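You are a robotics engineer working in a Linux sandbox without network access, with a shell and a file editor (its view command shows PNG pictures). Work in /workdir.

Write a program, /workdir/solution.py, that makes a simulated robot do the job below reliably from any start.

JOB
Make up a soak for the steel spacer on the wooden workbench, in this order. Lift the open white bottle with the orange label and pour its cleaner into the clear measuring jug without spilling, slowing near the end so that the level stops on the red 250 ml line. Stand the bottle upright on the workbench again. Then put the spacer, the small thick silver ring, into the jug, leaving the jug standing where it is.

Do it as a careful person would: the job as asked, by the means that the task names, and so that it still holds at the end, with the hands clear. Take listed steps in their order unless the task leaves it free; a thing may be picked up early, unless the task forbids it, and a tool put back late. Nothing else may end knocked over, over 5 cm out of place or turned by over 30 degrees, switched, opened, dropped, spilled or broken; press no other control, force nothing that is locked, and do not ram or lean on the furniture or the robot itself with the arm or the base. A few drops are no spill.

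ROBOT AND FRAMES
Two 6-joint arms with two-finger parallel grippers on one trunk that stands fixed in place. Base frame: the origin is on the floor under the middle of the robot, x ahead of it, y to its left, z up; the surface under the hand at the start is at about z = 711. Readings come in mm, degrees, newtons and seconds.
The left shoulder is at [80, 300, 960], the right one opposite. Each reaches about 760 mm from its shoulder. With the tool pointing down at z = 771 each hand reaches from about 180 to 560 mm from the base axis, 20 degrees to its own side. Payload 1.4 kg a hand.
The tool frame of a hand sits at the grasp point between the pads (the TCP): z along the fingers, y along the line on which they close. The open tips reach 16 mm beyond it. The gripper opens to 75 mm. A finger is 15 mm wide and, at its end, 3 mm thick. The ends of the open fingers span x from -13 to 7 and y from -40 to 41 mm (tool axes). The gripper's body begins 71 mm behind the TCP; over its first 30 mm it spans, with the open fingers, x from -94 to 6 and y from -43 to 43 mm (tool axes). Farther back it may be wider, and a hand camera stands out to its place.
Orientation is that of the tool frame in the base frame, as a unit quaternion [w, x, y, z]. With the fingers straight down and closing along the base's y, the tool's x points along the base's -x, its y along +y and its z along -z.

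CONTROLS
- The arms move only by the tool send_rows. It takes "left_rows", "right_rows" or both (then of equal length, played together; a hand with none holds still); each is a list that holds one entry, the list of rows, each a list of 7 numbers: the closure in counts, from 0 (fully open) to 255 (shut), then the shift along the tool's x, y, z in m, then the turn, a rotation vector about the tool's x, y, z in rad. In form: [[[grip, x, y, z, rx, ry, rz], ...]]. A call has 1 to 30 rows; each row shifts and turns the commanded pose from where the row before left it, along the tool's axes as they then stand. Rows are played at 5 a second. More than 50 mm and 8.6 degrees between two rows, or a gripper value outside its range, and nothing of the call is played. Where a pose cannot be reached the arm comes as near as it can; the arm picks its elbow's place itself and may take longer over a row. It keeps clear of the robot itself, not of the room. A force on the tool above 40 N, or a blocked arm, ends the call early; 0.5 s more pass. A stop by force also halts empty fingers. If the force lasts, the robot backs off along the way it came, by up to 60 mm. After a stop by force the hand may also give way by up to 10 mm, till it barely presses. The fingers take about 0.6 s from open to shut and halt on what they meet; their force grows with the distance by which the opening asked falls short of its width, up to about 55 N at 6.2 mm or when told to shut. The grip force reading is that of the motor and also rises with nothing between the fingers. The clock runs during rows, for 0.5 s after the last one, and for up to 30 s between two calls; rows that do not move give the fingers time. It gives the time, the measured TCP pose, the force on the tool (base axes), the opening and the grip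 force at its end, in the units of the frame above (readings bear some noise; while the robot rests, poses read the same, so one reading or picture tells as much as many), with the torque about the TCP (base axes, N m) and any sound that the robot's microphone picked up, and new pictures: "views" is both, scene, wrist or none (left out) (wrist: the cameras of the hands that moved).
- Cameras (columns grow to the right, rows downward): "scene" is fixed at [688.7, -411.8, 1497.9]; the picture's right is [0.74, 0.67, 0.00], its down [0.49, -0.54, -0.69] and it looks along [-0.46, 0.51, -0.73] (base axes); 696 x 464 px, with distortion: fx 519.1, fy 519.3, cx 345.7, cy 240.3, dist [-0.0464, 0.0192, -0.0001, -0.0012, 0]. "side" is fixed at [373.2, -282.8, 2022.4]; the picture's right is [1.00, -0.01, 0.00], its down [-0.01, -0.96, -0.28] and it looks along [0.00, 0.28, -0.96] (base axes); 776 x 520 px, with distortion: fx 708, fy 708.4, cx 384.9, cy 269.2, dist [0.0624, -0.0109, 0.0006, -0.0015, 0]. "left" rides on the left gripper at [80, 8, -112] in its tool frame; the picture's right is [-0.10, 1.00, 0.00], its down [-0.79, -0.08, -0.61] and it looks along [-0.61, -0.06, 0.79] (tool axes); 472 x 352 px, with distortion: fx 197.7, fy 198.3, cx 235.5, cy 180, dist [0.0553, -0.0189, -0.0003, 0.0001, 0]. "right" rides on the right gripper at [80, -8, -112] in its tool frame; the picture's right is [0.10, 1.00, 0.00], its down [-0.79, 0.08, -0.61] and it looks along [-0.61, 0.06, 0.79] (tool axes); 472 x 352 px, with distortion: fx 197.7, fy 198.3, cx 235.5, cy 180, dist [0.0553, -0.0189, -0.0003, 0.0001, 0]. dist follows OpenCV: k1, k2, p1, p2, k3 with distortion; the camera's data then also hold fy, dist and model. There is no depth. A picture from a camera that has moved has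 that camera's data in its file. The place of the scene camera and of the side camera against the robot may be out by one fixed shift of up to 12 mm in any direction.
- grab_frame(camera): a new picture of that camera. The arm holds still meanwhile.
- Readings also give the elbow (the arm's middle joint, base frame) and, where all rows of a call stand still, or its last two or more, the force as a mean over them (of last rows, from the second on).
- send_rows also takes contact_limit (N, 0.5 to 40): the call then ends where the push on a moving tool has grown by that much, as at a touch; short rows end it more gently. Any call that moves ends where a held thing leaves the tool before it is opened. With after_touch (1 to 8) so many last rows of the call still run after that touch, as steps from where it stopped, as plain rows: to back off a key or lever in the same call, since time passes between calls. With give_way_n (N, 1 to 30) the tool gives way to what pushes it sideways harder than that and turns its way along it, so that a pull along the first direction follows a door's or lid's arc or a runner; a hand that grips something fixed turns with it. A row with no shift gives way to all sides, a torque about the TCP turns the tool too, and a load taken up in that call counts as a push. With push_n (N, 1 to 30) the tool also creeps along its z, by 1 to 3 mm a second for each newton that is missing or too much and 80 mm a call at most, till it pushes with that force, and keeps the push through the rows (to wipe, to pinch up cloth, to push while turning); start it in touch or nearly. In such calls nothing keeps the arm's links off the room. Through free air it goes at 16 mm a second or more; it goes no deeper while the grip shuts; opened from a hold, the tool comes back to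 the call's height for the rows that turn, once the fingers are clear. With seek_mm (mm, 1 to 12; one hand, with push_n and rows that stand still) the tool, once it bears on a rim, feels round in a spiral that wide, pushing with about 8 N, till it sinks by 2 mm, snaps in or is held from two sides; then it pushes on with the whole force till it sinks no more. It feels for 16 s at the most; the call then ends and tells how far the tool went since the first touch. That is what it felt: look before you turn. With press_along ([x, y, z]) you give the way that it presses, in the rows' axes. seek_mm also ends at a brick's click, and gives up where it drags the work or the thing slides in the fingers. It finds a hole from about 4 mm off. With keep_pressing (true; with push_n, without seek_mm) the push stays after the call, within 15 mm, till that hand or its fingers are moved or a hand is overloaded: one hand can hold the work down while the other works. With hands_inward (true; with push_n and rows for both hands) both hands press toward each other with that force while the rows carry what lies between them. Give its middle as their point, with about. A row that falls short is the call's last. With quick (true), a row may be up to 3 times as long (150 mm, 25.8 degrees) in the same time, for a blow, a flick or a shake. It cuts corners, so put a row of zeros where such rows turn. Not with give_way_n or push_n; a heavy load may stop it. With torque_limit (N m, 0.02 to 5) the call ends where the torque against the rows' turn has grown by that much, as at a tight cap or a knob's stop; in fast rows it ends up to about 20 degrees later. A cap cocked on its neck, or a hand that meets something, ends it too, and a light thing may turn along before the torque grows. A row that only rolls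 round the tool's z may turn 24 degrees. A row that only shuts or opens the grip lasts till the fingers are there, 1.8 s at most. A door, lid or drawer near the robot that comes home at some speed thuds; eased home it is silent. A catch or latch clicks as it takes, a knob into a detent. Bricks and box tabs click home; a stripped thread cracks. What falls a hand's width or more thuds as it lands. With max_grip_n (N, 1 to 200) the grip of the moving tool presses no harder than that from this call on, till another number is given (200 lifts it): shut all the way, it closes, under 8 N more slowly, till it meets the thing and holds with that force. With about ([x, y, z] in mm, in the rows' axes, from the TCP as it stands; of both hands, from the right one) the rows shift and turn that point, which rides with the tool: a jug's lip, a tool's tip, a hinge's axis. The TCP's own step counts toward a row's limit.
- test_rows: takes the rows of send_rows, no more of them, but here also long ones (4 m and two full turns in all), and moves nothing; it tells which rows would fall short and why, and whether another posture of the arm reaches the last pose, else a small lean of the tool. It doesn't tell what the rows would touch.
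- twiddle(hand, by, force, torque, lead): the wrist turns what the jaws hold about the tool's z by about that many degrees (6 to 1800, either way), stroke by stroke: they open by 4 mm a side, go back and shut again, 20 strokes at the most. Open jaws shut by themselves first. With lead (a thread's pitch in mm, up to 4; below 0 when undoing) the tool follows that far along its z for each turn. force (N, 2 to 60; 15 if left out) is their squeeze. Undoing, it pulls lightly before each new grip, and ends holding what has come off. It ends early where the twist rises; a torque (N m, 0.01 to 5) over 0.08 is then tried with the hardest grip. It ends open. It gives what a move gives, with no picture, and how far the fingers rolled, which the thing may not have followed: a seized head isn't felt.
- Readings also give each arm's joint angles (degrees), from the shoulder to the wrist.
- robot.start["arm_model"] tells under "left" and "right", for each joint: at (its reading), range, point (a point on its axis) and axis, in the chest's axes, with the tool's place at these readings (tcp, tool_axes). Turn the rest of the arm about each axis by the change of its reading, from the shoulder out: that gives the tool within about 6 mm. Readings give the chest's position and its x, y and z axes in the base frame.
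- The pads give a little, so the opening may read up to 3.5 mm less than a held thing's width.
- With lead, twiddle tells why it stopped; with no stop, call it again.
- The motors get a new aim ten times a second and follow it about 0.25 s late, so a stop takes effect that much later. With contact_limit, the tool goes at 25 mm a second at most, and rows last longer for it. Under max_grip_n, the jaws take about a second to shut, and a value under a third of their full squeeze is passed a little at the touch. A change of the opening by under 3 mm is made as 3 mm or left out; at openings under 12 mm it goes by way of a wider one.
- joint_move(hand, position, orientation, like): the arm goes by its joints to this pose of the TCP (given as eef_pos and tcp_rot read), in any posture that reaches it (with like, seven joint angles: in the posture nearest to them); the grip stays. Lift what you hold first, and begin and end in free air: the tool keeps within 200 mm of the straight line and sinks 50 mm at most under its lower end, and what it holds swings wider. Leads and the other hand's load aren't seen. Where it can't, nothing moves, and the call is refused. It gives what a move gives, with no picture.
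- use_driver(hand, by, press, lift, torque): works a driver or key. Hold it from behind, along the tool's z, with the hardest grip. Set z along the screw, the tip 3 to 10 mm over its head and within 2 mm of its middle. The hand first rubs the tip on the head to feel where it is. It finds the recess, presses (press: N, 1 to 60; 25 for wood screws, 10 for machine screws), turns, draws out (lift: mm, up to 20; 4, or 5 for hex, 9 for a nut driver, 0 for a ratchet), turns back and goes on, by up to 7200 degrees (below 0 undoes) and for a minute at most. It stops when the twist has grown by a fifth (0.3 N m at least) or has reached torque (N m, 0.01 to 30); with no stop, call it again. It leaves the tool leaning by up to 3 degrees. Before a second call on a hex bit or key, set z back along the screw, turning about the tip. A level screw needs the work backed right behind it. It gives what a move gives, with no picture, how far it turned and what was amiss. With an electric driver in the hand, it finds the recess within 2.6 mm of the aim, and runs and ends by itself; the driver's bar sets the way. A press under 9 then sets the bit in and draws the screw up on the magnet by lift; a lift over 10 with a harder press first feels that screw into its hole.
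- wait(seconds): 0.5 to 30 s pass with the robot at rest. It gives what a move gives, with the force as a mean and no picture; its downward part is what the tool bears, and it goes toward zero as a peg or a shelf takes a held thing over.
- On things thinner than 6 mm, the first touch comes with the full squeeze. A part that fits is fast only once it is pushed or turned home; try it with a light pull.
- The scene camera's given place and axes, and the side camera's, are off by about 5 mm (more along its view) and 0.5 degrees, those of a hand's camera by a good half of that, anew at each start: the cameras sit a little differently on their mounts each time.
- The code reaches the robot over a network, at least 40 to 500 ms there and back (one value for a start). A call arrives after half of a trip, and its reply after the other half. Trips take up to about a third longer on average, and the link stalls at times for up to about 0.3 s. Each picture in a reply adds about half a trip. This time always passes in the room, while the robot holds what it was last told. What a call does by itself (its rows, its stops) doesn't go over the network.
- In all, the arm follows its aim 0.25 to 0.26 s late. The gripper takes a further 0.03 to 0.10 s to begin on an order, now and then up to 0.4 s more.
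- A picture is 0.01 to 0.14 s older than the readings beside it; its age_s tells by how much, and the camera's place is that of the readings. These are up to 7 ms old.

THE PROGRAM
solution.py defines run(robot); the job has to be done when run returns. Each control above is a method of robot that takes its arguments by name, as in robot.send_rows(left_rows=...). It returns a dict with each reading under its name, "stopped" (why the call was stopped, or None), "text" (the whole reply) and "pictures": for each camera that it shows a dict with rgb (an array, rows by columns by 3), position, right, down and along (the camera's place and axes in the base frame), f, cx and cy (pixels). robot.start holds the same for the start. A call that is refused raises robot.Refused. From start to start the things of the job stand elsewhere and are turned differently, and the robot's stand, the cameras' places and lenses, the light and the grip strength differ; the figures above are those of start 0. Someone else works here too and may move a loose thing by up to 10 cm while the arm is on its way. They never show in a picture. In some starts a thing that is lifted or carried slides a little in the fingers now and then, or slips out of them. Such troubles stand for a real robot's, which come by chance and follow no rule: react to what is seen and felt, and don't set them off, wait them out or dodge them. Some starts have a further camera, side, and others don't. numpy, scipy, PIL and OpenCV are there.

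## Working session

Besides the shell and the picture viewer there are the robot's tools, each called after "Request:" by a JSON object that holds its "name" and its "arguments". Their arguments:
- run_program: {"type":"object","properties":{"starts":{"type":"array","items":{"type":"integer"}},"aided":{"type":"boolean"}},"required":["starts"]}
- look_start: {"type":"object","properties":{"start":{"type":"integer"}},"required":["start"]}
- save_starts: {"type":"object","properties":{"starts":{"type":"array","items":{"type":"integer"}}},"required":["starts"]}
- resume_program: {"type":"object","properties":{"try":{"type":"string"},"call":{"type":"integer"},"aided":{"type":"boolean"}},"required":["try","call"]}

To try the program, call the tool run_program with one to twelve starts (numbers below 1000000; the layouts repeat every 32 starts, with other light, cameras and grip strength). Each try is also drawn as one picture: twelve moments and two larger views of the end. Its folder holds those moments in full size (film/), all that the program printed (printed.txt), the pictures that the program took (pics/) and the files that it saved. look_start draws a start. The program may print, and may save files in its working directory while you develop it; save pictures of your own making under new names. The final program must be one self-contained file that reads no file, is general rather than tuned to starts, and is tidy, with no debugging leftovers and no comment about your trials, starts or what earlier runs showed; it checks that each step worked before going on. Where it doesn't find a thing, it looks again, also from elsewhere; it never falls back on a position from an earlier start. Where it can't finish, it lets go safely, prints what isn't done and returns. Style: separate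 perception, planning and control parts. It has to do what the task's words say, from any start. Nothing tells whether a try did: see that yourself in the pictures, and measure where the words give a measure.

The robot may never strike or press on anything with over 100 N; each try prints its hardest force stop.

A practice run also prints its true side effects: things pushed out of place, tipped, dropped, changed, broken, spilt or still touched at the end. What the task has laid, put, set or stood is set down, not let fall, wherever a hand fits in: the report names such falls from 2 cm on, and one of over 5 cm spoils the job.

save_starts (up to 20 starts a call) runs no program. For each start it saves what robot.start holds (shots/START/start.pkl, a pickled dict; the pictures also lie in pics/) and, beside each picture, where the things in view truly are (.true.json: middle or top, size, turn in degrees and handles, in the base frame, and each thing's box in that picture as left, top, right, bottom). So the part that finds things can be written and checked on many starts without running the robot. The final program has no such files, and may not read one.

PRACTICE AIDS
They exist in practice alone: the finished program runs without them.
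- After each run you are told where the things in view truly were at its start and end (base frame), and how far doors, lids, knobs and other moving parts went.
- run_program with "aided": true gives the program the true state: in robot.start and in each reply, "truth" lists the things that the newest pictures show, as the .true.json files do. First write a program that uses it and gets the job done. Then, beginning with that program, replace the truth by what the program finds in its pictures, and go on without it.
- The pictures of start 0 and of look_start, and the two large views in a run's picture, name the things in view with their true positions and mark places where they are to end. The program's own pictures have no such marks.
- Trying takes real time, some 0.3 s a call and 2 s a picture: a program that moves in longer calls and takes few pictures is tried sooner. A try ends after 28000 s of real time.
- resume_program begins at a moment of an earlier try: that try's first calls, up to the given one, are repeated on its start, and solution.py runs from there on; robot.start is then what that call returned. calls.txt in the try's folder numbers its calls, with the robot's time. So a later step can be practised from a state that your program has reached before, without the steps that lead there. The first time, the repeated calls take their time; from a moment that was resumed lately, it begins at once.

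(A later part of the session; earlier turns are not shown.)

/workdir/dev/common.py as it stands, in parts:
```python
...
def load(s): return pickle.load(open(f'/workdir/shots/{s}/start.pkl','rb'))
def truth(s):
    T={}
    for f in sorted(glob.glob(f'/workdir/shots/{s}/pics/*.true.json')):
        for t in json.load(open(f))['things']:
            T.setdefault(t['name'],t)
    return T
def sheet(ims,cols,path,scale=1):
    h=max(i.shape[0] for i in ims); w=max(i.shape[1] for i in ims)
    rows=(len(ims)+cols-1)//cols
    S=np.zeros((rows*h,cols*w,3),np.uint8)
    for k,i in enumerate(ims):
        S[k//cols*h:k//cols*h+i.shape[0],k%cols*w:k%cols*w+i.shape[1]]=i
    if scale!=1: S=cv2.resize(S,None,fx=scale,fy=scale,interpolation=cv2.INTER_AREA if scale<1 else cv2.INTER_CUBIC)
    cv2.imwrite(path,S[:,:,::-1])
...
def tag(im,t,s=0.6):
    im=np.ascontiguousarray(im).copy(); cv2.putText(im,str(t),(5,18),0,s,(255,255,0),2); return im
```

```bash
cd /workdir; cat dev/vis0.py; cat dev/e3.py; cat dev/calib.py; cat dev/jugavg.py
```

```text
import numpy as np, cv2
from scipy.spatial.transform import Rotation as Rot
from kin import mk, rz
class Cam:
    def __init__(s,p):
        s.rgb=p['rgb']; s.h,s.w=s.rgb.shape[:2]
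        U,_,Vt=np.linalg.svd(np.stack([p['right'],p['down'],p['along']],1))
        s.pose=mk(p['position'],U@Vt); s.f=np.array([p['f'],p['fy']]); s.c=np.array([p['cx'],p['cy']]); s.dist=np.array(p['dist'])
        s.log=np.log(cv2.GaussianBlur(s.rgb.astype(np.float32),(0,0),0.7)+12)
    def px(s,P):
        z=np.maximum(P[...,2],5); x=np.clip(P[...,0]/z,-1.8,1.8); y=np.clip(P[...,1]/z,-1.8,1.8); r=x*x+y*y
        k1,k2,p1,p2,k3=s.dist; rr=np.minimum(r,2.6); g=1+rr*(k1+rr*(k2+rr*k3))
        return np.stack([x*g+2*p1*x*y+p2*(r+2*x*x), y*g+p1*(r+2*y*y)+2*p2*x*y],-1)*s.f+s.c
    def sample(s,img,uv):
        uv=uv.astype(np.float32)
        return cv2.remap(img,uv[...,0],uv[...,1],cv2.INTER_LINEAR,borderMode=cv2.BORDER_REPLICATE)
def ap(T,P): return P@T[:3,:3].T+T[:3,3]
def tw(v): return mk(v[:3],Rot.from_rotvec(np.radians(v[3:])).as_matrix())
inv=np.linalg.inv
ZS=np.array([0,3,8,20,80,154,164,174,184,194,204,214,222,228,234,248.])
A0=np.array([44,48,50,50,50,50,48.2,43.3,37.2,31.3,25.2,19,16.5,16.5,16.5,16.5]);B0=np.array([25,29,31,31,31,31,30.3,27.3,24.1,22.9,22.2,19.6,16.5,16.5,16.5,16.5])
SH0=np.r_[A0,B0,2.6,2.0,233,20,144.5,45,20,126,39]
def surf(sh,z,th):
    n=len(ZS);a=np.interp(z,ZS,sh[:n]);b=np.interp(z,ZS,sh[n:2*n]);e=np.interp(z,[170,228],sh[2*n:2*n+2])
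    c,s=np.cos(th),np.sin(th); r=(np.abs(c)**e+np.abs(s)**e)**(-1/e)
    return np.stack([a*r*c,b*r*s,np.where(z>228,228+(z-228)/20*(sh[2*n+2]-228),z)+0*c],-1)
def normal(sh,z,th):
    N=np.cross(surf(sh,z,th+.01)-surf(sh,z,th-.01),surf(sh,z+1,th)-surf(sh,z-1,th)); return N/np.linalg.norm(N,axis=-1,keepdims=True)
def features(sh,cam,T):
    "returns fn(sh)->points, outward 3d dirs, kind"
    eye=inv(T)[:3,3]; z,th=np.meshgrid(np.r_[0,1.5,3,5,np.arange(8,249,4.)],np.linspace(0,2*np.pi,73),indexing='ij')
    P=surf(sh,z,th);N=normal(sh,z,th);f=((P-eye)*N).sum(-1)
    i,j=np.nonzero(f[:,:-1]*f[:,1:]<0);t=f[i,j]/(f[i,j]-f[i,j+1]); Z=[z[i,j]];TH=[th[i,j]+t*(th[0,1])]
    i,j=np.nonzero(f[:-1]*f[1:]<0);t=f[i,j]/(f[i,j]-f[i+1,j]); Z.append(z[i,j]+t*(z[i+1,j]-z[i,j]));TH.append(th[i,j])
    Z=np.concatenate(Z);TH=np.concatenate(TH);D=normal(sh,Z,TH)
    ring=np.linspace(0,2*np.pi,36,endpoint=False)
    for zz,sg in((0,-1),(248,1)):
        p=surf(sh,zz+0*ring,ring);tn=surf(sh,zz+0*ring,ring+.01)-p;d=np.cross(tn,p-eye);d/=np.linalg.norm(d,axis=-1,keepdims=True)
        d*=np.sign((d*(p-[0,0,zz-(0 if zz and eye[2]>243 else sg*10)])).sum(-1))[:,None]
        Z=np.r_[Z,zz+0*ring];TH=np.r_[TH,ring];D=np.r_[D,d]
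    uv=cam.px(ap(T,P));mask=np.zeros((cam.h,cam.w),np.uint8)
    for k in range(len(uv)-1): cv2.fillConvexPoly(mask,cv2.convexHull((uv[k:k+2].reshape(-1,2)*8).astype(np.int32)),1,shift=3)
    p=surf(sh,Z,TH);u=cam.px(ap(T,p));n=cam.px(ap(T,p+D))-u;n/=np.linalg.norm(n,axis=-1,keepdims=True)
    keep=cam.sample(mask.astype(np.float32),(u+2.5*n)[None])[0]<0.3
    keep|=(Z==248)&(eye[2]>243)
    Z,TH,D=Z[keep],TH[keep],D[keep];ns=len(Z)
    def lab(sh):
        o=[];dd=[]
        for k,c in((0,-np.pi/2),(1,np.pi/2)):
            z0,z1,w=sh[-6+3*k:][:3];w=np.radians(w*1.3);s=np.linspace(-.9,.9,14);v=np.linspace(.03,.97,24)
            for zz,tt,dz,dt in((z0+0*s,c+w*s,-1,0),(z1+0*s,c+w*s,1,0),(z0+(z1-z0)*v,c-w+0*v,0,-.02),(z0+(z1-z0)*v,c+w+0*v,0,.02)):
                o.append(np.stack([zz,tt],1));dd.append(np.stack([zz+dz,tt+dt],1))
        return np.concatenate(o),np.concatenate(dd)
    o,dd=lab(sh);p=surf(sh,*o.T);v=p-eye;v/=np.linalg.norm(v,axis=-1,keepdims=True);vis=(normal(sh,*o.T)*v).sum(-1)<-0.3
    d=(surf(sh,*dd.T)-p);tn=np.cross(normal(sh,*o.T),d);d2=np.cross(tn,v);d2*=np.sign((d2*d).sum(-1))[:,None];d2/=np.linalg.norm(d2,axis=-1,keepdims=True)
    D=np.r_[D,d2[vis]];kind=np.r_[np.where((Z==248)&(eye[2]>243),2,0),np.ones(vis.sum(),int)]
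    return (lambda s:np.r_[surf(s,Z,TH),surf(s,*lab(s)[0][vis].T)]),D,kind
def measure(cam,T,P,D,kind,R):
    u=cam.px(ap(T,P));n=cam.px(ap(T,P+D*.2))-u;n/=np.linalg.norm(n,axis=-1,keepdims=True)+1e-9
    t=np.arange(-R-3,R+3.1,.5);S=cam.sample(cam.log,u[:,None]+n[:,None]*t[None,:,None])
    G=S[:,4:-8]-S[:,8:-4]; ins=S[:,:-12]; out=S[:,12:]; t=t[6:-6]
    warm=lambda c:c[...,0]-c[...,2]
    white=lambda c:np.exp(-(np.maximum(warm(c)-.25,0)/.15)**2)*np.clip((c.mean(-1)-4.0)/.4,0,1)
    orange=lambda c:np.clip((warm(c)-.7)/.3,0,1)
    s=np.where(kind[:,None]==0,np.linalg.norm(G,axis=-1)*np.maximum(white(ins),orange(ins)*(1-white(out)*.5)),np.maximum(warm(G),0)*white(out))
    s=np.where(kind[:,None]==2,np.linalg.norm(G,axis=-1)*np.exp(-(np.maximum(warm(ins)-.25,0)/.15)**2),s)
    w=s/(s+.25)*np.exp(-.5*(t/(R*.6))**2);pk=(s>=np.roll(s,1,1))&(s>=np.roll(s,-1,1));pk[:,[0,-1]]=False
    k=np.clip((w*pk).argmax(1),1,len(t)-2);i=np.arange(len(u));a,b,c=s[i,k-1],s[i,k],s[i,k+1]
    off=t[k]+.5*np.clip(.5*(a-c)/np.minimum(a-2*b+c,-1e-6),-1,1)
    wt=(b/(b+.15))*(b>.04)*pk[i,k]*(u[:,0]>3)*(u[:,0]<cam.w-4)*(u[:,1]>3)*(u[:,1]<cam.h-4)
    return u+n*off[:,None],n,wt
def fit(cam,Two,sh,sig,radii,x=None):
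    x=np.zeros(6) if x is None else x.copy()
    TT=lambda x:inv(cam.pose@tw(x))@Two
    for R in radii:
        fn,D,kind=features(sh,cam,TT(x));P=fn(sh);q,n,w=measure(cam,TT(x),P,D,kind,R)
        res=lambda x:((cam.px(ap(TT(x),P))-q)*n).sum(-1)
        for it in range(4):
            r=res(x);J=np.stack([(res(x+e*.01)-r)/.01 for e in np.eye(6)],1);W=w/(1+(r/max(R*.25,.7))**2)**2/ max(R*.3,1)**2
            x=x-np.linalg.solve(J.T@(J*W[:,None])+np.diag(1/sig**2),J.T@(W*r)+x/sig**2)
    r=res(x)
    return x,(fn,q,n,w,kind),(w*(abs(r)<1)).sum()/max(len(w),1)
def overlay(cam,T,P,scale=3,size=None,col=(0,255,0)):
    im=cv2.resize(cam.rgb,None,fx=scale,fy=scale,interpolation=cv2.INTER_CUBIC);u=(cam.px(ap(T,P))+.5)*scale-.5
    for p in u: cv2.circle(im,(int(round(p[0])),int(round(p[1]))),1,col,-1)
    if size: im=cv2.getRectSubPix(im,size,tuple(np.clip((u.min(0)+u.max(0))/2,0,[im.shape[1],im.shape[0]])))
    return im
np.set_printoptions(precision=1,suppress=True,linewidth=200)
SH=np.r_[[46.5,48.5,50,50,50,50,48.3,43.6,37.6,31.6,25.4,19.3,16.8,16.5,16.5,16.5],[27.5,29.8,31,31,31,31,30.2,27.5,24,22.9,22.3,19,16.9,16.5,16.5,16.5],2.55,2,233.5,22.5,145,44.9,24,127,39.7]
def pourT(j,beta,sig,th,zl,G,back=15):
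    R=rz(beta)@ry(th)@rz(-sig);lip=np.array([16.5*np.cos(np.radians(sig)),16.5*np.sin(np.radians(sig)),233.5])
    p=np.array([j[0]-back*np.cos(np.radians(beta)),j[1]-back*np.sin(np.radians(beta)),zl])
    return mk(p-R@lip,R)@G
def sh3(x,y,z): return mk([x,y,z],np.eye(3))
def run(robot):
    Tr={t['name']:t for t in robot.start['truth']}
    b=Tr['bath cleaner bottle'];j=Tr['measuring jug'];y=np.radians(j['yaw']);j=np.array(j['centre'][:2])-15*np.array([np.cos(y),np.sin(y)])
    Tb=mk([b['centre'][0],b['centre'][1],711],rz(b['yaw']));az=(b['yaw']+90)%180-90;Tg=mk(Tb[:3,3],rz(az))
    G=mk([-4,0,133],toolR(0,28))
    L=Arm(robot,'left');R=Arm(robot,'right');n=[0];X=[None]
    def see():
        cam=Cam(robot.grab_frame(camera='right')['pictures']['right']);sig=np.array([6,6,6,3,3,3.])
        if X[0] is None: x,f,sc=max((fit(cam,Tb,SH,sig,[20,14,10,6,4,3,2],np.r_[0,0,0,a,b,0]*sig) for a in(-1.,0,1) for b in(-1.,0,1)),key=lambda r:r[2])
        else: x,f,sc=fit(cam,Tb,SH,sig,[20,14,10,6,4,3,2],X[0])
        X[0]=x;true=cam.pose@tw(x)@inv(cam.pose)@R.T
        print('see',x,round(sc,2),'true-read',*diff(R.T,true),'in bottle',*diff(G,inv(Tg)@true))
        n[0]+=1;cv2.imwrite(f'fit{n[0]}.png',overlay(cam,inv(cam.pose@tw(x))@Tb,f[0](SH),2)[::-1,::-1,::-1]);return true
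    p=R.cmd[:3,3]
    R.go(mk([p[0],p[1],990],toolR(0,70)));R.go(mk([330,-400,1020],toolR(30,45)))
    R.go(Tg@sh3(-100,0,110)@G);R.go(Tg@sh3(-100,0,30)@G)
    for k,dz in((85,20),(70,5),(35,0),(0,0),(0,0)):
        true=see();R.go(R.cmd@inv(true)@Tg@sh3(-k,0,dz)@G,mm=10)
    see()
    R.grip=255;R.send([[255,0,0,0,0,0,0]]*5,max_grip_n=200);R.show('grip');print([ (t['centre'],t['yaw'],t['tilt']) for t in robot.grab_frame(camera='side')['truth'] if 'bottle' in t['name']])
    see()
    R.go(sh3(0,0,40)@R.cmd,mm=8);R.last=robot.wait(seconds=1);R.show('wait')
    print([t for t in robot.grab_frame(camera='scene')['truth'] if 'bottle' in t['name']])
    a=np.radians(-65);L.go(mk([j[0]-150*np.cos(a),j[1]-150*np.sin(a),900],toolR(-65,40)));L.go(mk([j[0]-140*np.cos(a),j[1]-140*np.sin(a),830],toolR(-65,30)))
    R.go(sh3(0,0,20)@R.cmd,mm=10)
    for th,zl,back in((0,1010,110),(15,1000,85),(30,975,55),(45,940,25)):
        R.go(pourT(j,110,50,th,zl,G,back),mm=10,deg=2)
        robot.grab_frame(camera='left');print([ (t['centre'],t['yaw'],t['tilt']) for t in robot.grab_frame(camera='scene')['truth'] if 'bottle' in t['name']],(R.T@inv(G))[:3,3]+(R.T@inv(G))[:3,2]*124)
    for th in range(48,92,3):
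        R.go(pourT(j,110,50,th,np.interp(th,[45,60,75,90],[940,915,900,890]),G,20),mm=10,deg=1)
        r=robot.grab_frame(camera='left');im=r['pictures']['left']['rgb'].astype(int);blue=((im[:150,150:320,2]-im[:150,150:320,0])>30).sum()
        print(th,'read tilt',np.degrees(np.arccos((R.T@inv(G))[2,2])).round(1),'blue',blue,[t for t in r['truth'] if 'bottle' in t['name'] or 'jug' in t['name']])
        if th==48: b0=blue
        if blue>b0+600: break
    for i in range(5):
        print(robot.wait(seconds=1)['text'][:20]);robot.grab_frame(camera='left')
    for c in('scene','side','right'): robot.grab_frame(camera=c)
from common import *; from vis0 import *
from scipy.optimize import least_squares
def truecam(s,c,verbose=False):
    cam=Cam(load(s)['pictures'][c]);th=np.linspace(0,2*np.pi,48);items=[]
    for t in json.load(open(f'../shots/{s}/pics/000_{c}.true.json'))['things']:
        if t['name'] in('lid','red bar bush','thick steel spacer','grease tub lid') and 'box' in t:
            b=np.array(t['box'],float)
            if b[0]<2 or b[1]<2 or b[2]>cam.w-3 or b[3]>cam.h-3: continue
            r=t['size'][0]/2;items.append((np.concatenate([np.stack([t['centre'][0]+r*np.cos(th),t['centre'][1]+r*np.sin(th),z+0*th],1) for z in t['foot_top_z']]),b))
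    sig=np.array([8,8,8,.5,.5,.5]) if c in('scene','side') else np.array([5,5,5,3,3,3.])
    def res(x):
        o=[]
        for P,b in items:
            u=cam.px(ap(inv(cam.pose@tw(x)),P));o+=list(np.r_[u.min(0),u.max(0)]-b)
        return np.r_[np.array(o)/.7,x/sig]
    r=least_squares(res,np.zeros(6),loss='soft_l1')
    if verbose: print(s,c,len(items),r.x.round(1),(r.fun[:-6]*.7).round(1)[:12])
    return cam,r.x,len(items),np.abs(r.fun[:-6]).max() if items else 9
if __name__=='__main__':
    np.set_printoptions(linewidth=200,suppress=True)
    for s in range(1,12): truecam(s,'scene',True)
    for s in range(1,8): truecam(s,'side',True)
    for s in range(1,8): truecam(s,'right',True)
from common import *; from vis0 import *; from calib import truecam
def Tj(s):
    j=truth(s)['measuring jug'];y=np.radians(j['yaw']); return mk([j['centre'][0]-15*np.cos(y),j['centre'][1]-15*np.sin(y),711],rz(j['yaw']))
if __name__=='__main__':
  g=np.arange(-110,110,.5);X,Y=np.meshgrid(g,g);out={}
  for s in range(32):
    for c in('scene','side'):
        cam,x,k,e=truecam(s,c)
        if k<2: continue
        T=inv(cam.pose@tw(x))@Tj(s)
        gx=cv2.Sobel(cam.log,cv2.CV_32F,1,0);gy=cv2.Sobel(cam.log,cv2.CV_32F,0,1);m=np.minimum(np.sqrt((gx**2+gy**2).sum(-1)),.6)
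        sat=cam.log[...,0]-cam.log[...,2]
        for name,P in(('top',np.stack([X,Y,145+0*X],-1)),('bot',np.stack([X,Y,2+0*X],-1)),('vert',np.stack([X,0*X,75-Y],-1))):
            u=cam.px(ap(T,P))-.4
            if name=='vert' and c=='side': continue
            out.setdefault((name,'edge'),[]).append(cam.sample(m,u))
            if c=='side' or name=='vert': out.setdefault((name,'sat'),[]).append(cam.sample(sat,u))
        if c=='scene':
            e=inv(T)[:3,3];a=np.arctan2(e[1],e[0])+np.pi/2
            u=cam.px(ap(T,np.stack([X*np.cos(a),X*np.sin(a),75-Y],-1)))-.4
            out.setdefault(('face','edge'),[]).append(cam.sample(m,u));out.setdefault(('face','sat'),[]).append(cam.sample(sat,u))
  ims=[]
  for k in sorted(out,key=lambda k:(k[1],k[0])):
    a=np.median(out[k],0) if k[1]=='sat' else np.mean(out[k],0);lo,hi=np.percentile(a,[1,99.8]);im=np.repeat(np.clip((a-lo)/(hi-lo)*255,0,255).astype(np.uint8)[...,None],3,2)
    for v in range(20,440,40): im[v,:6]=im[:6,v]=(255,0,0)
    ims.append(tag(im,k))
  sheet(ims,4,'../v/a.png')
  for k in(('top','edge'),('bot','edge'),('top','sat'),('bot','sat')):
    a=np.mean(out[k],0);r=np.hypot(X,Y);m=abs(X)<abs(Y);print(k,[(rr,round(float(a[m&(abs(r-rr)<.5)].mean()),2)) for rr in range(40,66,2)])
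```

```bash
cd /workdir; cat dev/e4.py; cat dev/reach.py; cat shots/3/pics/000_scene.true.json | head -c 3500; cd dev; python -c "
from common import *
for s in range(32):
    t=truth(s);b=t['bath cleaner bottle'];j=t['measuring jug'];p=t['thick steel spacer'];r=load(s)
    print(s,'B',b['centre'][:2],b['yaw'],'J',j['centre'][:2],j['yaw'],'S',p['centre'][:2],'R',r['right_eef_pos'],'scene',np.round(r['pictures']['scene']['position']), 'side',np.round(r['pictures']['side']['position']))
"
```

```text
np.set_printoptions(precision=1,suppress=True,linewidth=200)
def sh3(x,y,z): return mk([x,y,z],np.eye(3))
inv=np.linalg.inv
def servo(A,T,n=2,**kw):
    off=getattr(A,'off',np.zeros(3))
    for i in range(n):
        A.send(rows_between(A.cmd,sh3(*off)@T,A.grip,kw.get('mm',15),4));A.cmd=sh3(*off)@T
        off=off+0.7*(T[:3,3]-A.T[:3,3])*(1 if np.linalg.norm(T[:3,3]-A.T[:3,3])<8 else 0)
    A.show()
def run(robot):
    Tr={t['name']:t for t in robot.start['truth']}
    j=Tr['measuring jug'];y=np.radians(j['yaw']);j=np.array(j['centre'][:2])-15*np.array([np.cos(y),np.sin(y)])
    s=np.array(Tr['thick steel spacer']['centre'])
    mode={9:(70,900),23:(70,750),21:(80,750),12:(60,750),25:(90,750)}[{403:9 if s[1]<174 else 12,394:23,530:21,343:25}[int(s[0])]]
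    pitch,low=mode
    L=Arm(robot,'left')
    tr=lambda r:[(t['name'][:5],t['centre'],t['tilt']) for t in r['truth'] if 'jug' in t['name'] or 'spacer' in t['name']]
    az=np.degrees(np.arctan2(s[1]-300,s[0]-60));Rr=toolR(az,pitch)
    servo(L,mk([s[0],s[1],860],Rr),1,mm=30);servo(L,mk([s[0],s[1],790],Rr));robot.grab_frame(camera='left')
    servo(L,mk([s[0],s[1],735],Rr));robot.grab_frame(camera='left')
    L.grip=255;L.send([[255,0,0,0,0,0,0]]*5);L.show('grip')
    servo(L,mk([s[0],s[1],900],Rr),1);print(tr(robot.grab_frame(camera='left')))
    az=np.degrees(np.arctan2(j[1]-300,j[0]-60));Rr=toolR(az,pitch);d=np.array([np.cos(np.radians(az)),np.sin(np.radians(az))])
    p=j+d*{70:-5,80:-15,60:5,90:-25}[pitch]
    for z in [900,850,810,790,785,780,775,770,765,760,755,750]:
        if z<low: break
        servo(L,mk([p[0],p[1],z],Rr),1);print(z,tr(robot.grab_frame(camera='left')))
    robot.grab_frame(camera='scene')
    L.grip=95;L.send([[95,0,0,0,0,0,0]]*5);L.show('open');print(L.last['text'][-200:])
    servo(L,mk([p[0],p[1],920],Rr),1);print(tr(robot.grab_frame(camera='left')))
from kin import *
import sys
np.set_printoptions(precision=0,suppress=True,linewidth=200)
inv=np.linalg.inv
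def pourT(j,beta,sig,th,zl,G,back=15):
    R=rz(beta)@ry(th)@rz(-sig);lip=np.array([16.5*np.cos(np.radians(sig)),16.5*np.sin(np.radians(sig)),233.5])
    p=np.array([j[0]-back*np.cos(np.radians(beta)),j[1]-back*np.sin(np.radians(beta)),zl])
    return mk(p-R@lip,R)@G
if __name__=='__main__':
  for ph,h in((25,125),(35,140),(45,150)):
    G=mk([-5,0,h],toolR(0,ph));print('pitch',ph)
    for b in [(335,-280),(335,-180),(380,-300),(380,-230),(380,-140),(440,-300),(440,-220),(440,-150),(490,-230),(490,-80)]:
        ok=[az for az in range(-120,121,5) if min(margin(ik(mk([b[0],b[1],711+dz],rz(az))@mk([-k,0,0],np.eye(3))@G)) for k,dz in((0,0),(40,0),(80,20),(0,40)))>0]
        runs=np.split(ok,np.nonzero(np.diff(ok)>5)[0]+1) if ok else []
        print('  ',b,[(int(r[0]),int(r[-1])) for r in runs],end='')
    print()
    for j in [(390,57),(410,-58),(420,120),(450,0),(520,-60),(530,90)]:
      o=f'  jug {j} '
      for sig in(0,45,90,-45,-90):
        m=[(min(margin(ik(pourT(j,be,sig,th,zl,G))) for th,zl in((0,990),(25,970),(50,915),(75,890),(98,880))),be) for be in range(-180,180,10)]
        ok=[be for v,be in m if v>0];o+=f'| s{sig}: '+(f'{ok[0]}..{ok[-1]} best {max(m)[1]} ({max(m)[0]:.0f})' if ok else '-')
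      print(o)
{"time_s": 0.0, "things": [{"name": "bath cleaner bottle", "centre": [373.0, -251.0, 835.0], "size": [100.0, 62.0, 248.0], "yaw": -70.0, "tilt": 0, "foot_top_z": [711.0, 959.0], "box": [267, 148, 323, 256]}, {"name": "measuring jug", "centre": [499.0, -67.0, 783.0], "size": [173.0, 120.0, 145.0], "yaw": -84.0, "tilt": 0, "foot_top_z": [711.0, 856.0], "handles": [[507.0, -147.0, 791.0]], "box": [266, 265, 351, 368]}, {"name": "wooden workbench", "top": [660.0, -87.0, 711.0], "size": [1405.0, 700.0], "yaw": -90.0}, {"name": "thick steel spacer", "centre": [518.0, 134.0, 720.0], "size": [34.0, 34.0, 18.0], "yaw": 75.0, "tilt": 0, "foot_top_z": [711.0, 729.0], "box": [373, 411, 396, 436]}, {"name": "lid", "centre": [500.0, -380.0, 723.0], "size": [40.0, 40.0, 24.0], "yaw": -90.0, "tilt": 0, "foot_top_z": [711.0, 735.0], "box": [199, 225, 221, 247]}, {"name": "red bar bush", "centre": [610.0, -260.0, 733.0], "size": [62.0, 62.0, 45.0], "yaw": -90.0, "tilt": 0, "foot_top_z": [711.0, 756.0], "box": [175, 279, 214, 320]}, {"name": "red bar bush", "centre": [620.0, -350.0, 733.0], "size": [62.0, 62.0, 45.0], "yaw": -90.0, "tilt": 0, "foot_top_z": [711.0, 756.0], "box": [145, 254, 183, 293]}, {"name": "short end link nut", "centre": [665.0, -110.0, 759.0], "size": [21.0, 20.0, 11.0], "yaw": 90.0, "tilt": 0, "foot_top_z": [754.0, 765.0], "box": [206, 358, 222, 374]}, {"name": "grease tub lid", "centre": [730.0, -430.0, 760.0], "size": [92.0, 91.0, 9.0], "yaw": -90.0, "tilt": 0, "foot_top_z": [755.0, 764.0], "box": [61, 251, 112, 293]}, {"name": "grease tub", "centre": [730.0, -430.0, 736.0], "size": [84.0, 82.0, 50.0], "yaw": -90.0, "tilt": 0, "foot_top_z": [711.0, 761.0], "box": [71, 269, 118, 304]}, {"name": "long end link", "centre": [600.0, -56.0, 742.0], "size":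 [236.0, 34.0, 62.0], "yaw": -90.0, "tilt": 0, "foot_top_z": [711.0, 773.0], "box": [222, 322, 318, 430]}, {"name": "two-core probe lead", "centre": [668.0, 343.0, 714.0], "corners": [[746.0, 500.0, 737.0], [665.0, 562.0, 714.0], [620.0, 162.0, 714.0], [705.0, 158.0, 714.0]], "top_z": 737.0, "box": [340, 482, 358, 485]}, {"name": "red test probe", "centre": [600.0, 503.0, 722.0], "size": [117.0, 24.0, 22.0], "yaw": 90.0, "tilt": 0, "foot_top_z": [711.0, 733.0]}, {"name": "short end link", "centre": [665.0, -34.0, 742.0], "size": [186.0, 34.0, 62.0], "yaw": 90.0, "tilt": 0, "foot_top_z": [711.0, 773.0], "box": [205, 358, 285, 456]}, {"name": "parts bath run key", "centre": [789.0, -178.0, 741.0], "handles": [[788.0, -178.0, 741.0]], "moves": "slides", "axis": [1.0, 0.0, 0.0], "now": -0.0, "shut_open": [0.0, 2.0], "box": [122, 384, 132, 396]}, {"name": "long end link nut", "centre": [600.0, 45.0, 759.0], "size": [21.0, 20.0, 11.0], "yaw": -90.0, "tilt": 0, "foot_top_z": [754.0, 765.0], "box": [298, 399, 314, 416]}]}0 B [382.0, -142.0] 149.0 J [417.0, 23.0] 179.0 S [435.0, 157.0] R [396.7, -299.7, 884.4] scene [ 689. -412. 1498.] side [ 373. -283. 2022.]
1 B [345.0, -172.0] 132.0 J [429.0, 64.0] -72.0 S [548.0, 218.0] R [397.9, -299.5, 884.3] scene [1071.  -18. 1366.] side [ 411. -135. 1754.]
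2 B [434.0, -171.0] -30.0 J [500.0, 44.0] 96.0 S [368.0, 201.0] R [397.3, -302.9, 884.4] scene [ 881.  -93. 1548.] side [ 498. -279. 2043.]
3 B [373.0, -251.0] -70.0 J [499.0, -67.0] -84.0 S [518.0, 134.0] R [498.3, -303.4, 874.3] scene [ 785.  349. 1548.] side [ 423. -174. 2087.]
4 B [407.0, -195.0] -136.0 J [462.0, 96.0] -68.0 S [481.0, 318.0] R [397.7, -302.3, 884.5] scene [1104.   -3. 1425.] side [ 453. -170. 1776.]
5 B [471.0, -285.0] 173.0 J [505.0, 28.0] 148.0 S [466.0, 252.0] R [307.3, -298.3, 884.6] scene [ 139. -489. 1522.] side [ 569. -370. 2055.]
6 B [456.0, -252.0] -130.0 J [520.0, 43.0] 70.0 S [573.0, 332.0] R [306.6, -302.6, 884.6] scene [ 858.  615. 1424.] side [ 476. -243. 1772.]
7 B [414.0, -273.0] 147.0 J [435.0, 44.0] -105.0 S [393.0, 198.0] R [497.7, -296.4, 875.3] scene [ 906.  155. 1546.] side [ 364. -214. 2084.]
8 B [461.0, -157.0] 138.0 J [526.0, 91.0] 70.0 S [426.0, 237.0] R [397.6, -302.7, 884.4] scene [ 298. -439. 1598.] side [ 475. -147. 2089.]
9 B [337.0, -278.0] -116.0 J [460.0, 33.0] -21.0 S [403.0, 172.0] R [399.9, -301.2, 886.0] scene [1088.  381. 1798.] side [ 349. -238. 1750.]
10 B [493.0, -81.0] -21.0 J [518.0, 79.0] 18.0 S [451.0, 305.0] R [396.6, -302.7, 884.2] scene [ 710.  445. 1619.] side [ 526. -154. 1770.]
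11 B [380.0, -233.0] 38.0 J [411.0, -41.0] 106.0 S [390.0, 139.0] R [496.8, -299.4, 872.1] scene [ 970.  204. 1443.] side [ 332. -200. 1710.]
12 B [379.0, -146.0] -81.0 J [449.0, 21.0] 13.0 S [403.0, 176.0] R [397.8, -301.5, 884.3] scene [ 724.  346. 1579.] side [ 419.  -96. 2078.]
13 B [372.0, -192.0] 102.0 J [380.0, 57.0] 163.0 S [337.0, 187.0] R [397.9, -300.0, 884.4] scene [ 818.  337. 1497.] side [ 406. -193. 1709.]
14 B [383.0, -254.0] 161.0 J [437.0, -89.0] 76.0 S [359.0, 84.0] R [498.1, -302.4, 876.5] scene [1000.   92. 1416.] side [ 416. -128. 2073.]
15 B [389.0, -263.0] 115.0 J [456.0, -6.0] 63.0 S [482.0, 245.0] R [495.9, -301.7, 874.8] scene [ 962.  401. 1417.] side [ 451. -230. 1748.]
16 B [371.0, -299.0] 98.0 J [445.0, -47.0] -120.0 S [466.0, 312.0] R [498.1, -299.3, 874.6] scene [ 370.  959. 1677.] side [ 608. -162. 1775.]
17 B [333.0, -195.0] -109.0 J [458.0, 8.0] 67.0 S [363.0, 190.0] R [398.1, -299.7, 884.4] scene [ 734.  297. 1598.] side [ 257. -164. 1725.]
18 B [488.0, -232.0] -33.0 J [527.0, 47.0] 78.0 S [589.0, 306.0] R [304.3, -299.8, 883.7] scene [ 235. -550. 1534.] side [ 583. -269. 2111.]
19 B [406.0, -146.0] 150.0 J [499.0, 15.0] 16.0 S [536.0, 141.0] R [398.8, -299.3, 884.6] scene [ 882. -232. 1523.] side [ 335.  -52. 2062.]
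20 B [439.0, -302.0] -8.0 J [465.0, -13.0] 33.0 S [334.0, 126.0] R [291.7, -568.7, 885.3] scene [ 830.  390. 1511.] side [ 437. -199. 1844.]
21 B [410.0, -222.0] 113.0 J [490.0, 57.0] -18.0 S [530.0, 198.0] R [496.3, -299.1, 871.7] scene [ 856.  542. 1363.] side [ 397.  -85. 2104.]
22 B [347.0, -182.0] 165.0 J [410.0, 120.0] -161.0 S [396.0, 248.0] R [398.1, -302.7, 884.5] scene [ 894. -138. 1556.] side [ 304. -167. 1739.]
23 B [381.0, -282.0] 170.0 J [419.0, 38.0] -4.0 S [394.0, 242.0] R [496.8, -302.3, 875.0] scene [-111. -507. 1891.] side [ 349. -144. 2123.]
24 B [392.0, -244.0] 156.0 J [500.0, -26.0] -15.0 S [557.0, 91.0] R [498.1, -300.3, 874.5] scene [ 762.  368. 1586.] side [ 326. -110. 2100.]
25 B [376.0, -216.0] 2.0 J [410.0, -58.0] 23.0 S [343.0, 273.0] R [398.3, -298.6, 882.6] scene [1166.  557. 1652.] side [ 458. -167. 2134.]
26 B [377.0, -252.0] 51.0 J [433.0, -42.0] -111.0 S [468.0, 196.0] R [496.3, -300.0, 875.4] scene [ 829. -202. 1592.] side [ 221.  117. 1723.]
27 B [444.0, -280.0] -43.0 J [467.0, 17.0] -85.0 S [392.0, 230.0] R [306.2, -299.9, 884.1] scene [ 578. -619. 1458.] side [ 510. -179. 2096.]
28 B [432.0, -226.0] -138.0 J [470.0, 47.0] -88.0 S [513.0, 257.0] R [306.4, -300.2, 884.4] scene [ 897.   14. 1613.] side [ 332. -214. 1734.]
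29 B [384.0, -252.0] -58.0 J [451.0, -29.0] -26.0 S [494.0, 248.0] R [498.5, -299.8, 876.7] scene [1028.   72. 1450.] side [ 412. -178. 1744.]
30 B [400.0, -147.0] -148.0 J [495.0, 42.0] 97.0 S [530.0, 188.0] R [397.0, -300.1, 884.5] scene [1168.  454. 1658.] side [ 387. -206. 1695.]
31 B [464.0, -206.0] -39.0 J [507.0, 56.0] -179.0 S [535.0, 270.0] R [398.8, -303.2, 885.2] scene [ 718.  511. 1538.] side [ 587. -122. 2112.]
```

```bash
cd /workdir/dev; python -c "
from common import *
ims=[tag(load(s)['pictures']['scene']['rgb'],s) for s in range(0,12)]
sheet(ims,3,'../v/a.png',0.9)
ims=[tag(load(s)['pictures']['side']['rgb'],s) for s in range(0,6)]
sheet(ims,3,'../v/b.png',0.8)
"
```

```text
(no output)
```

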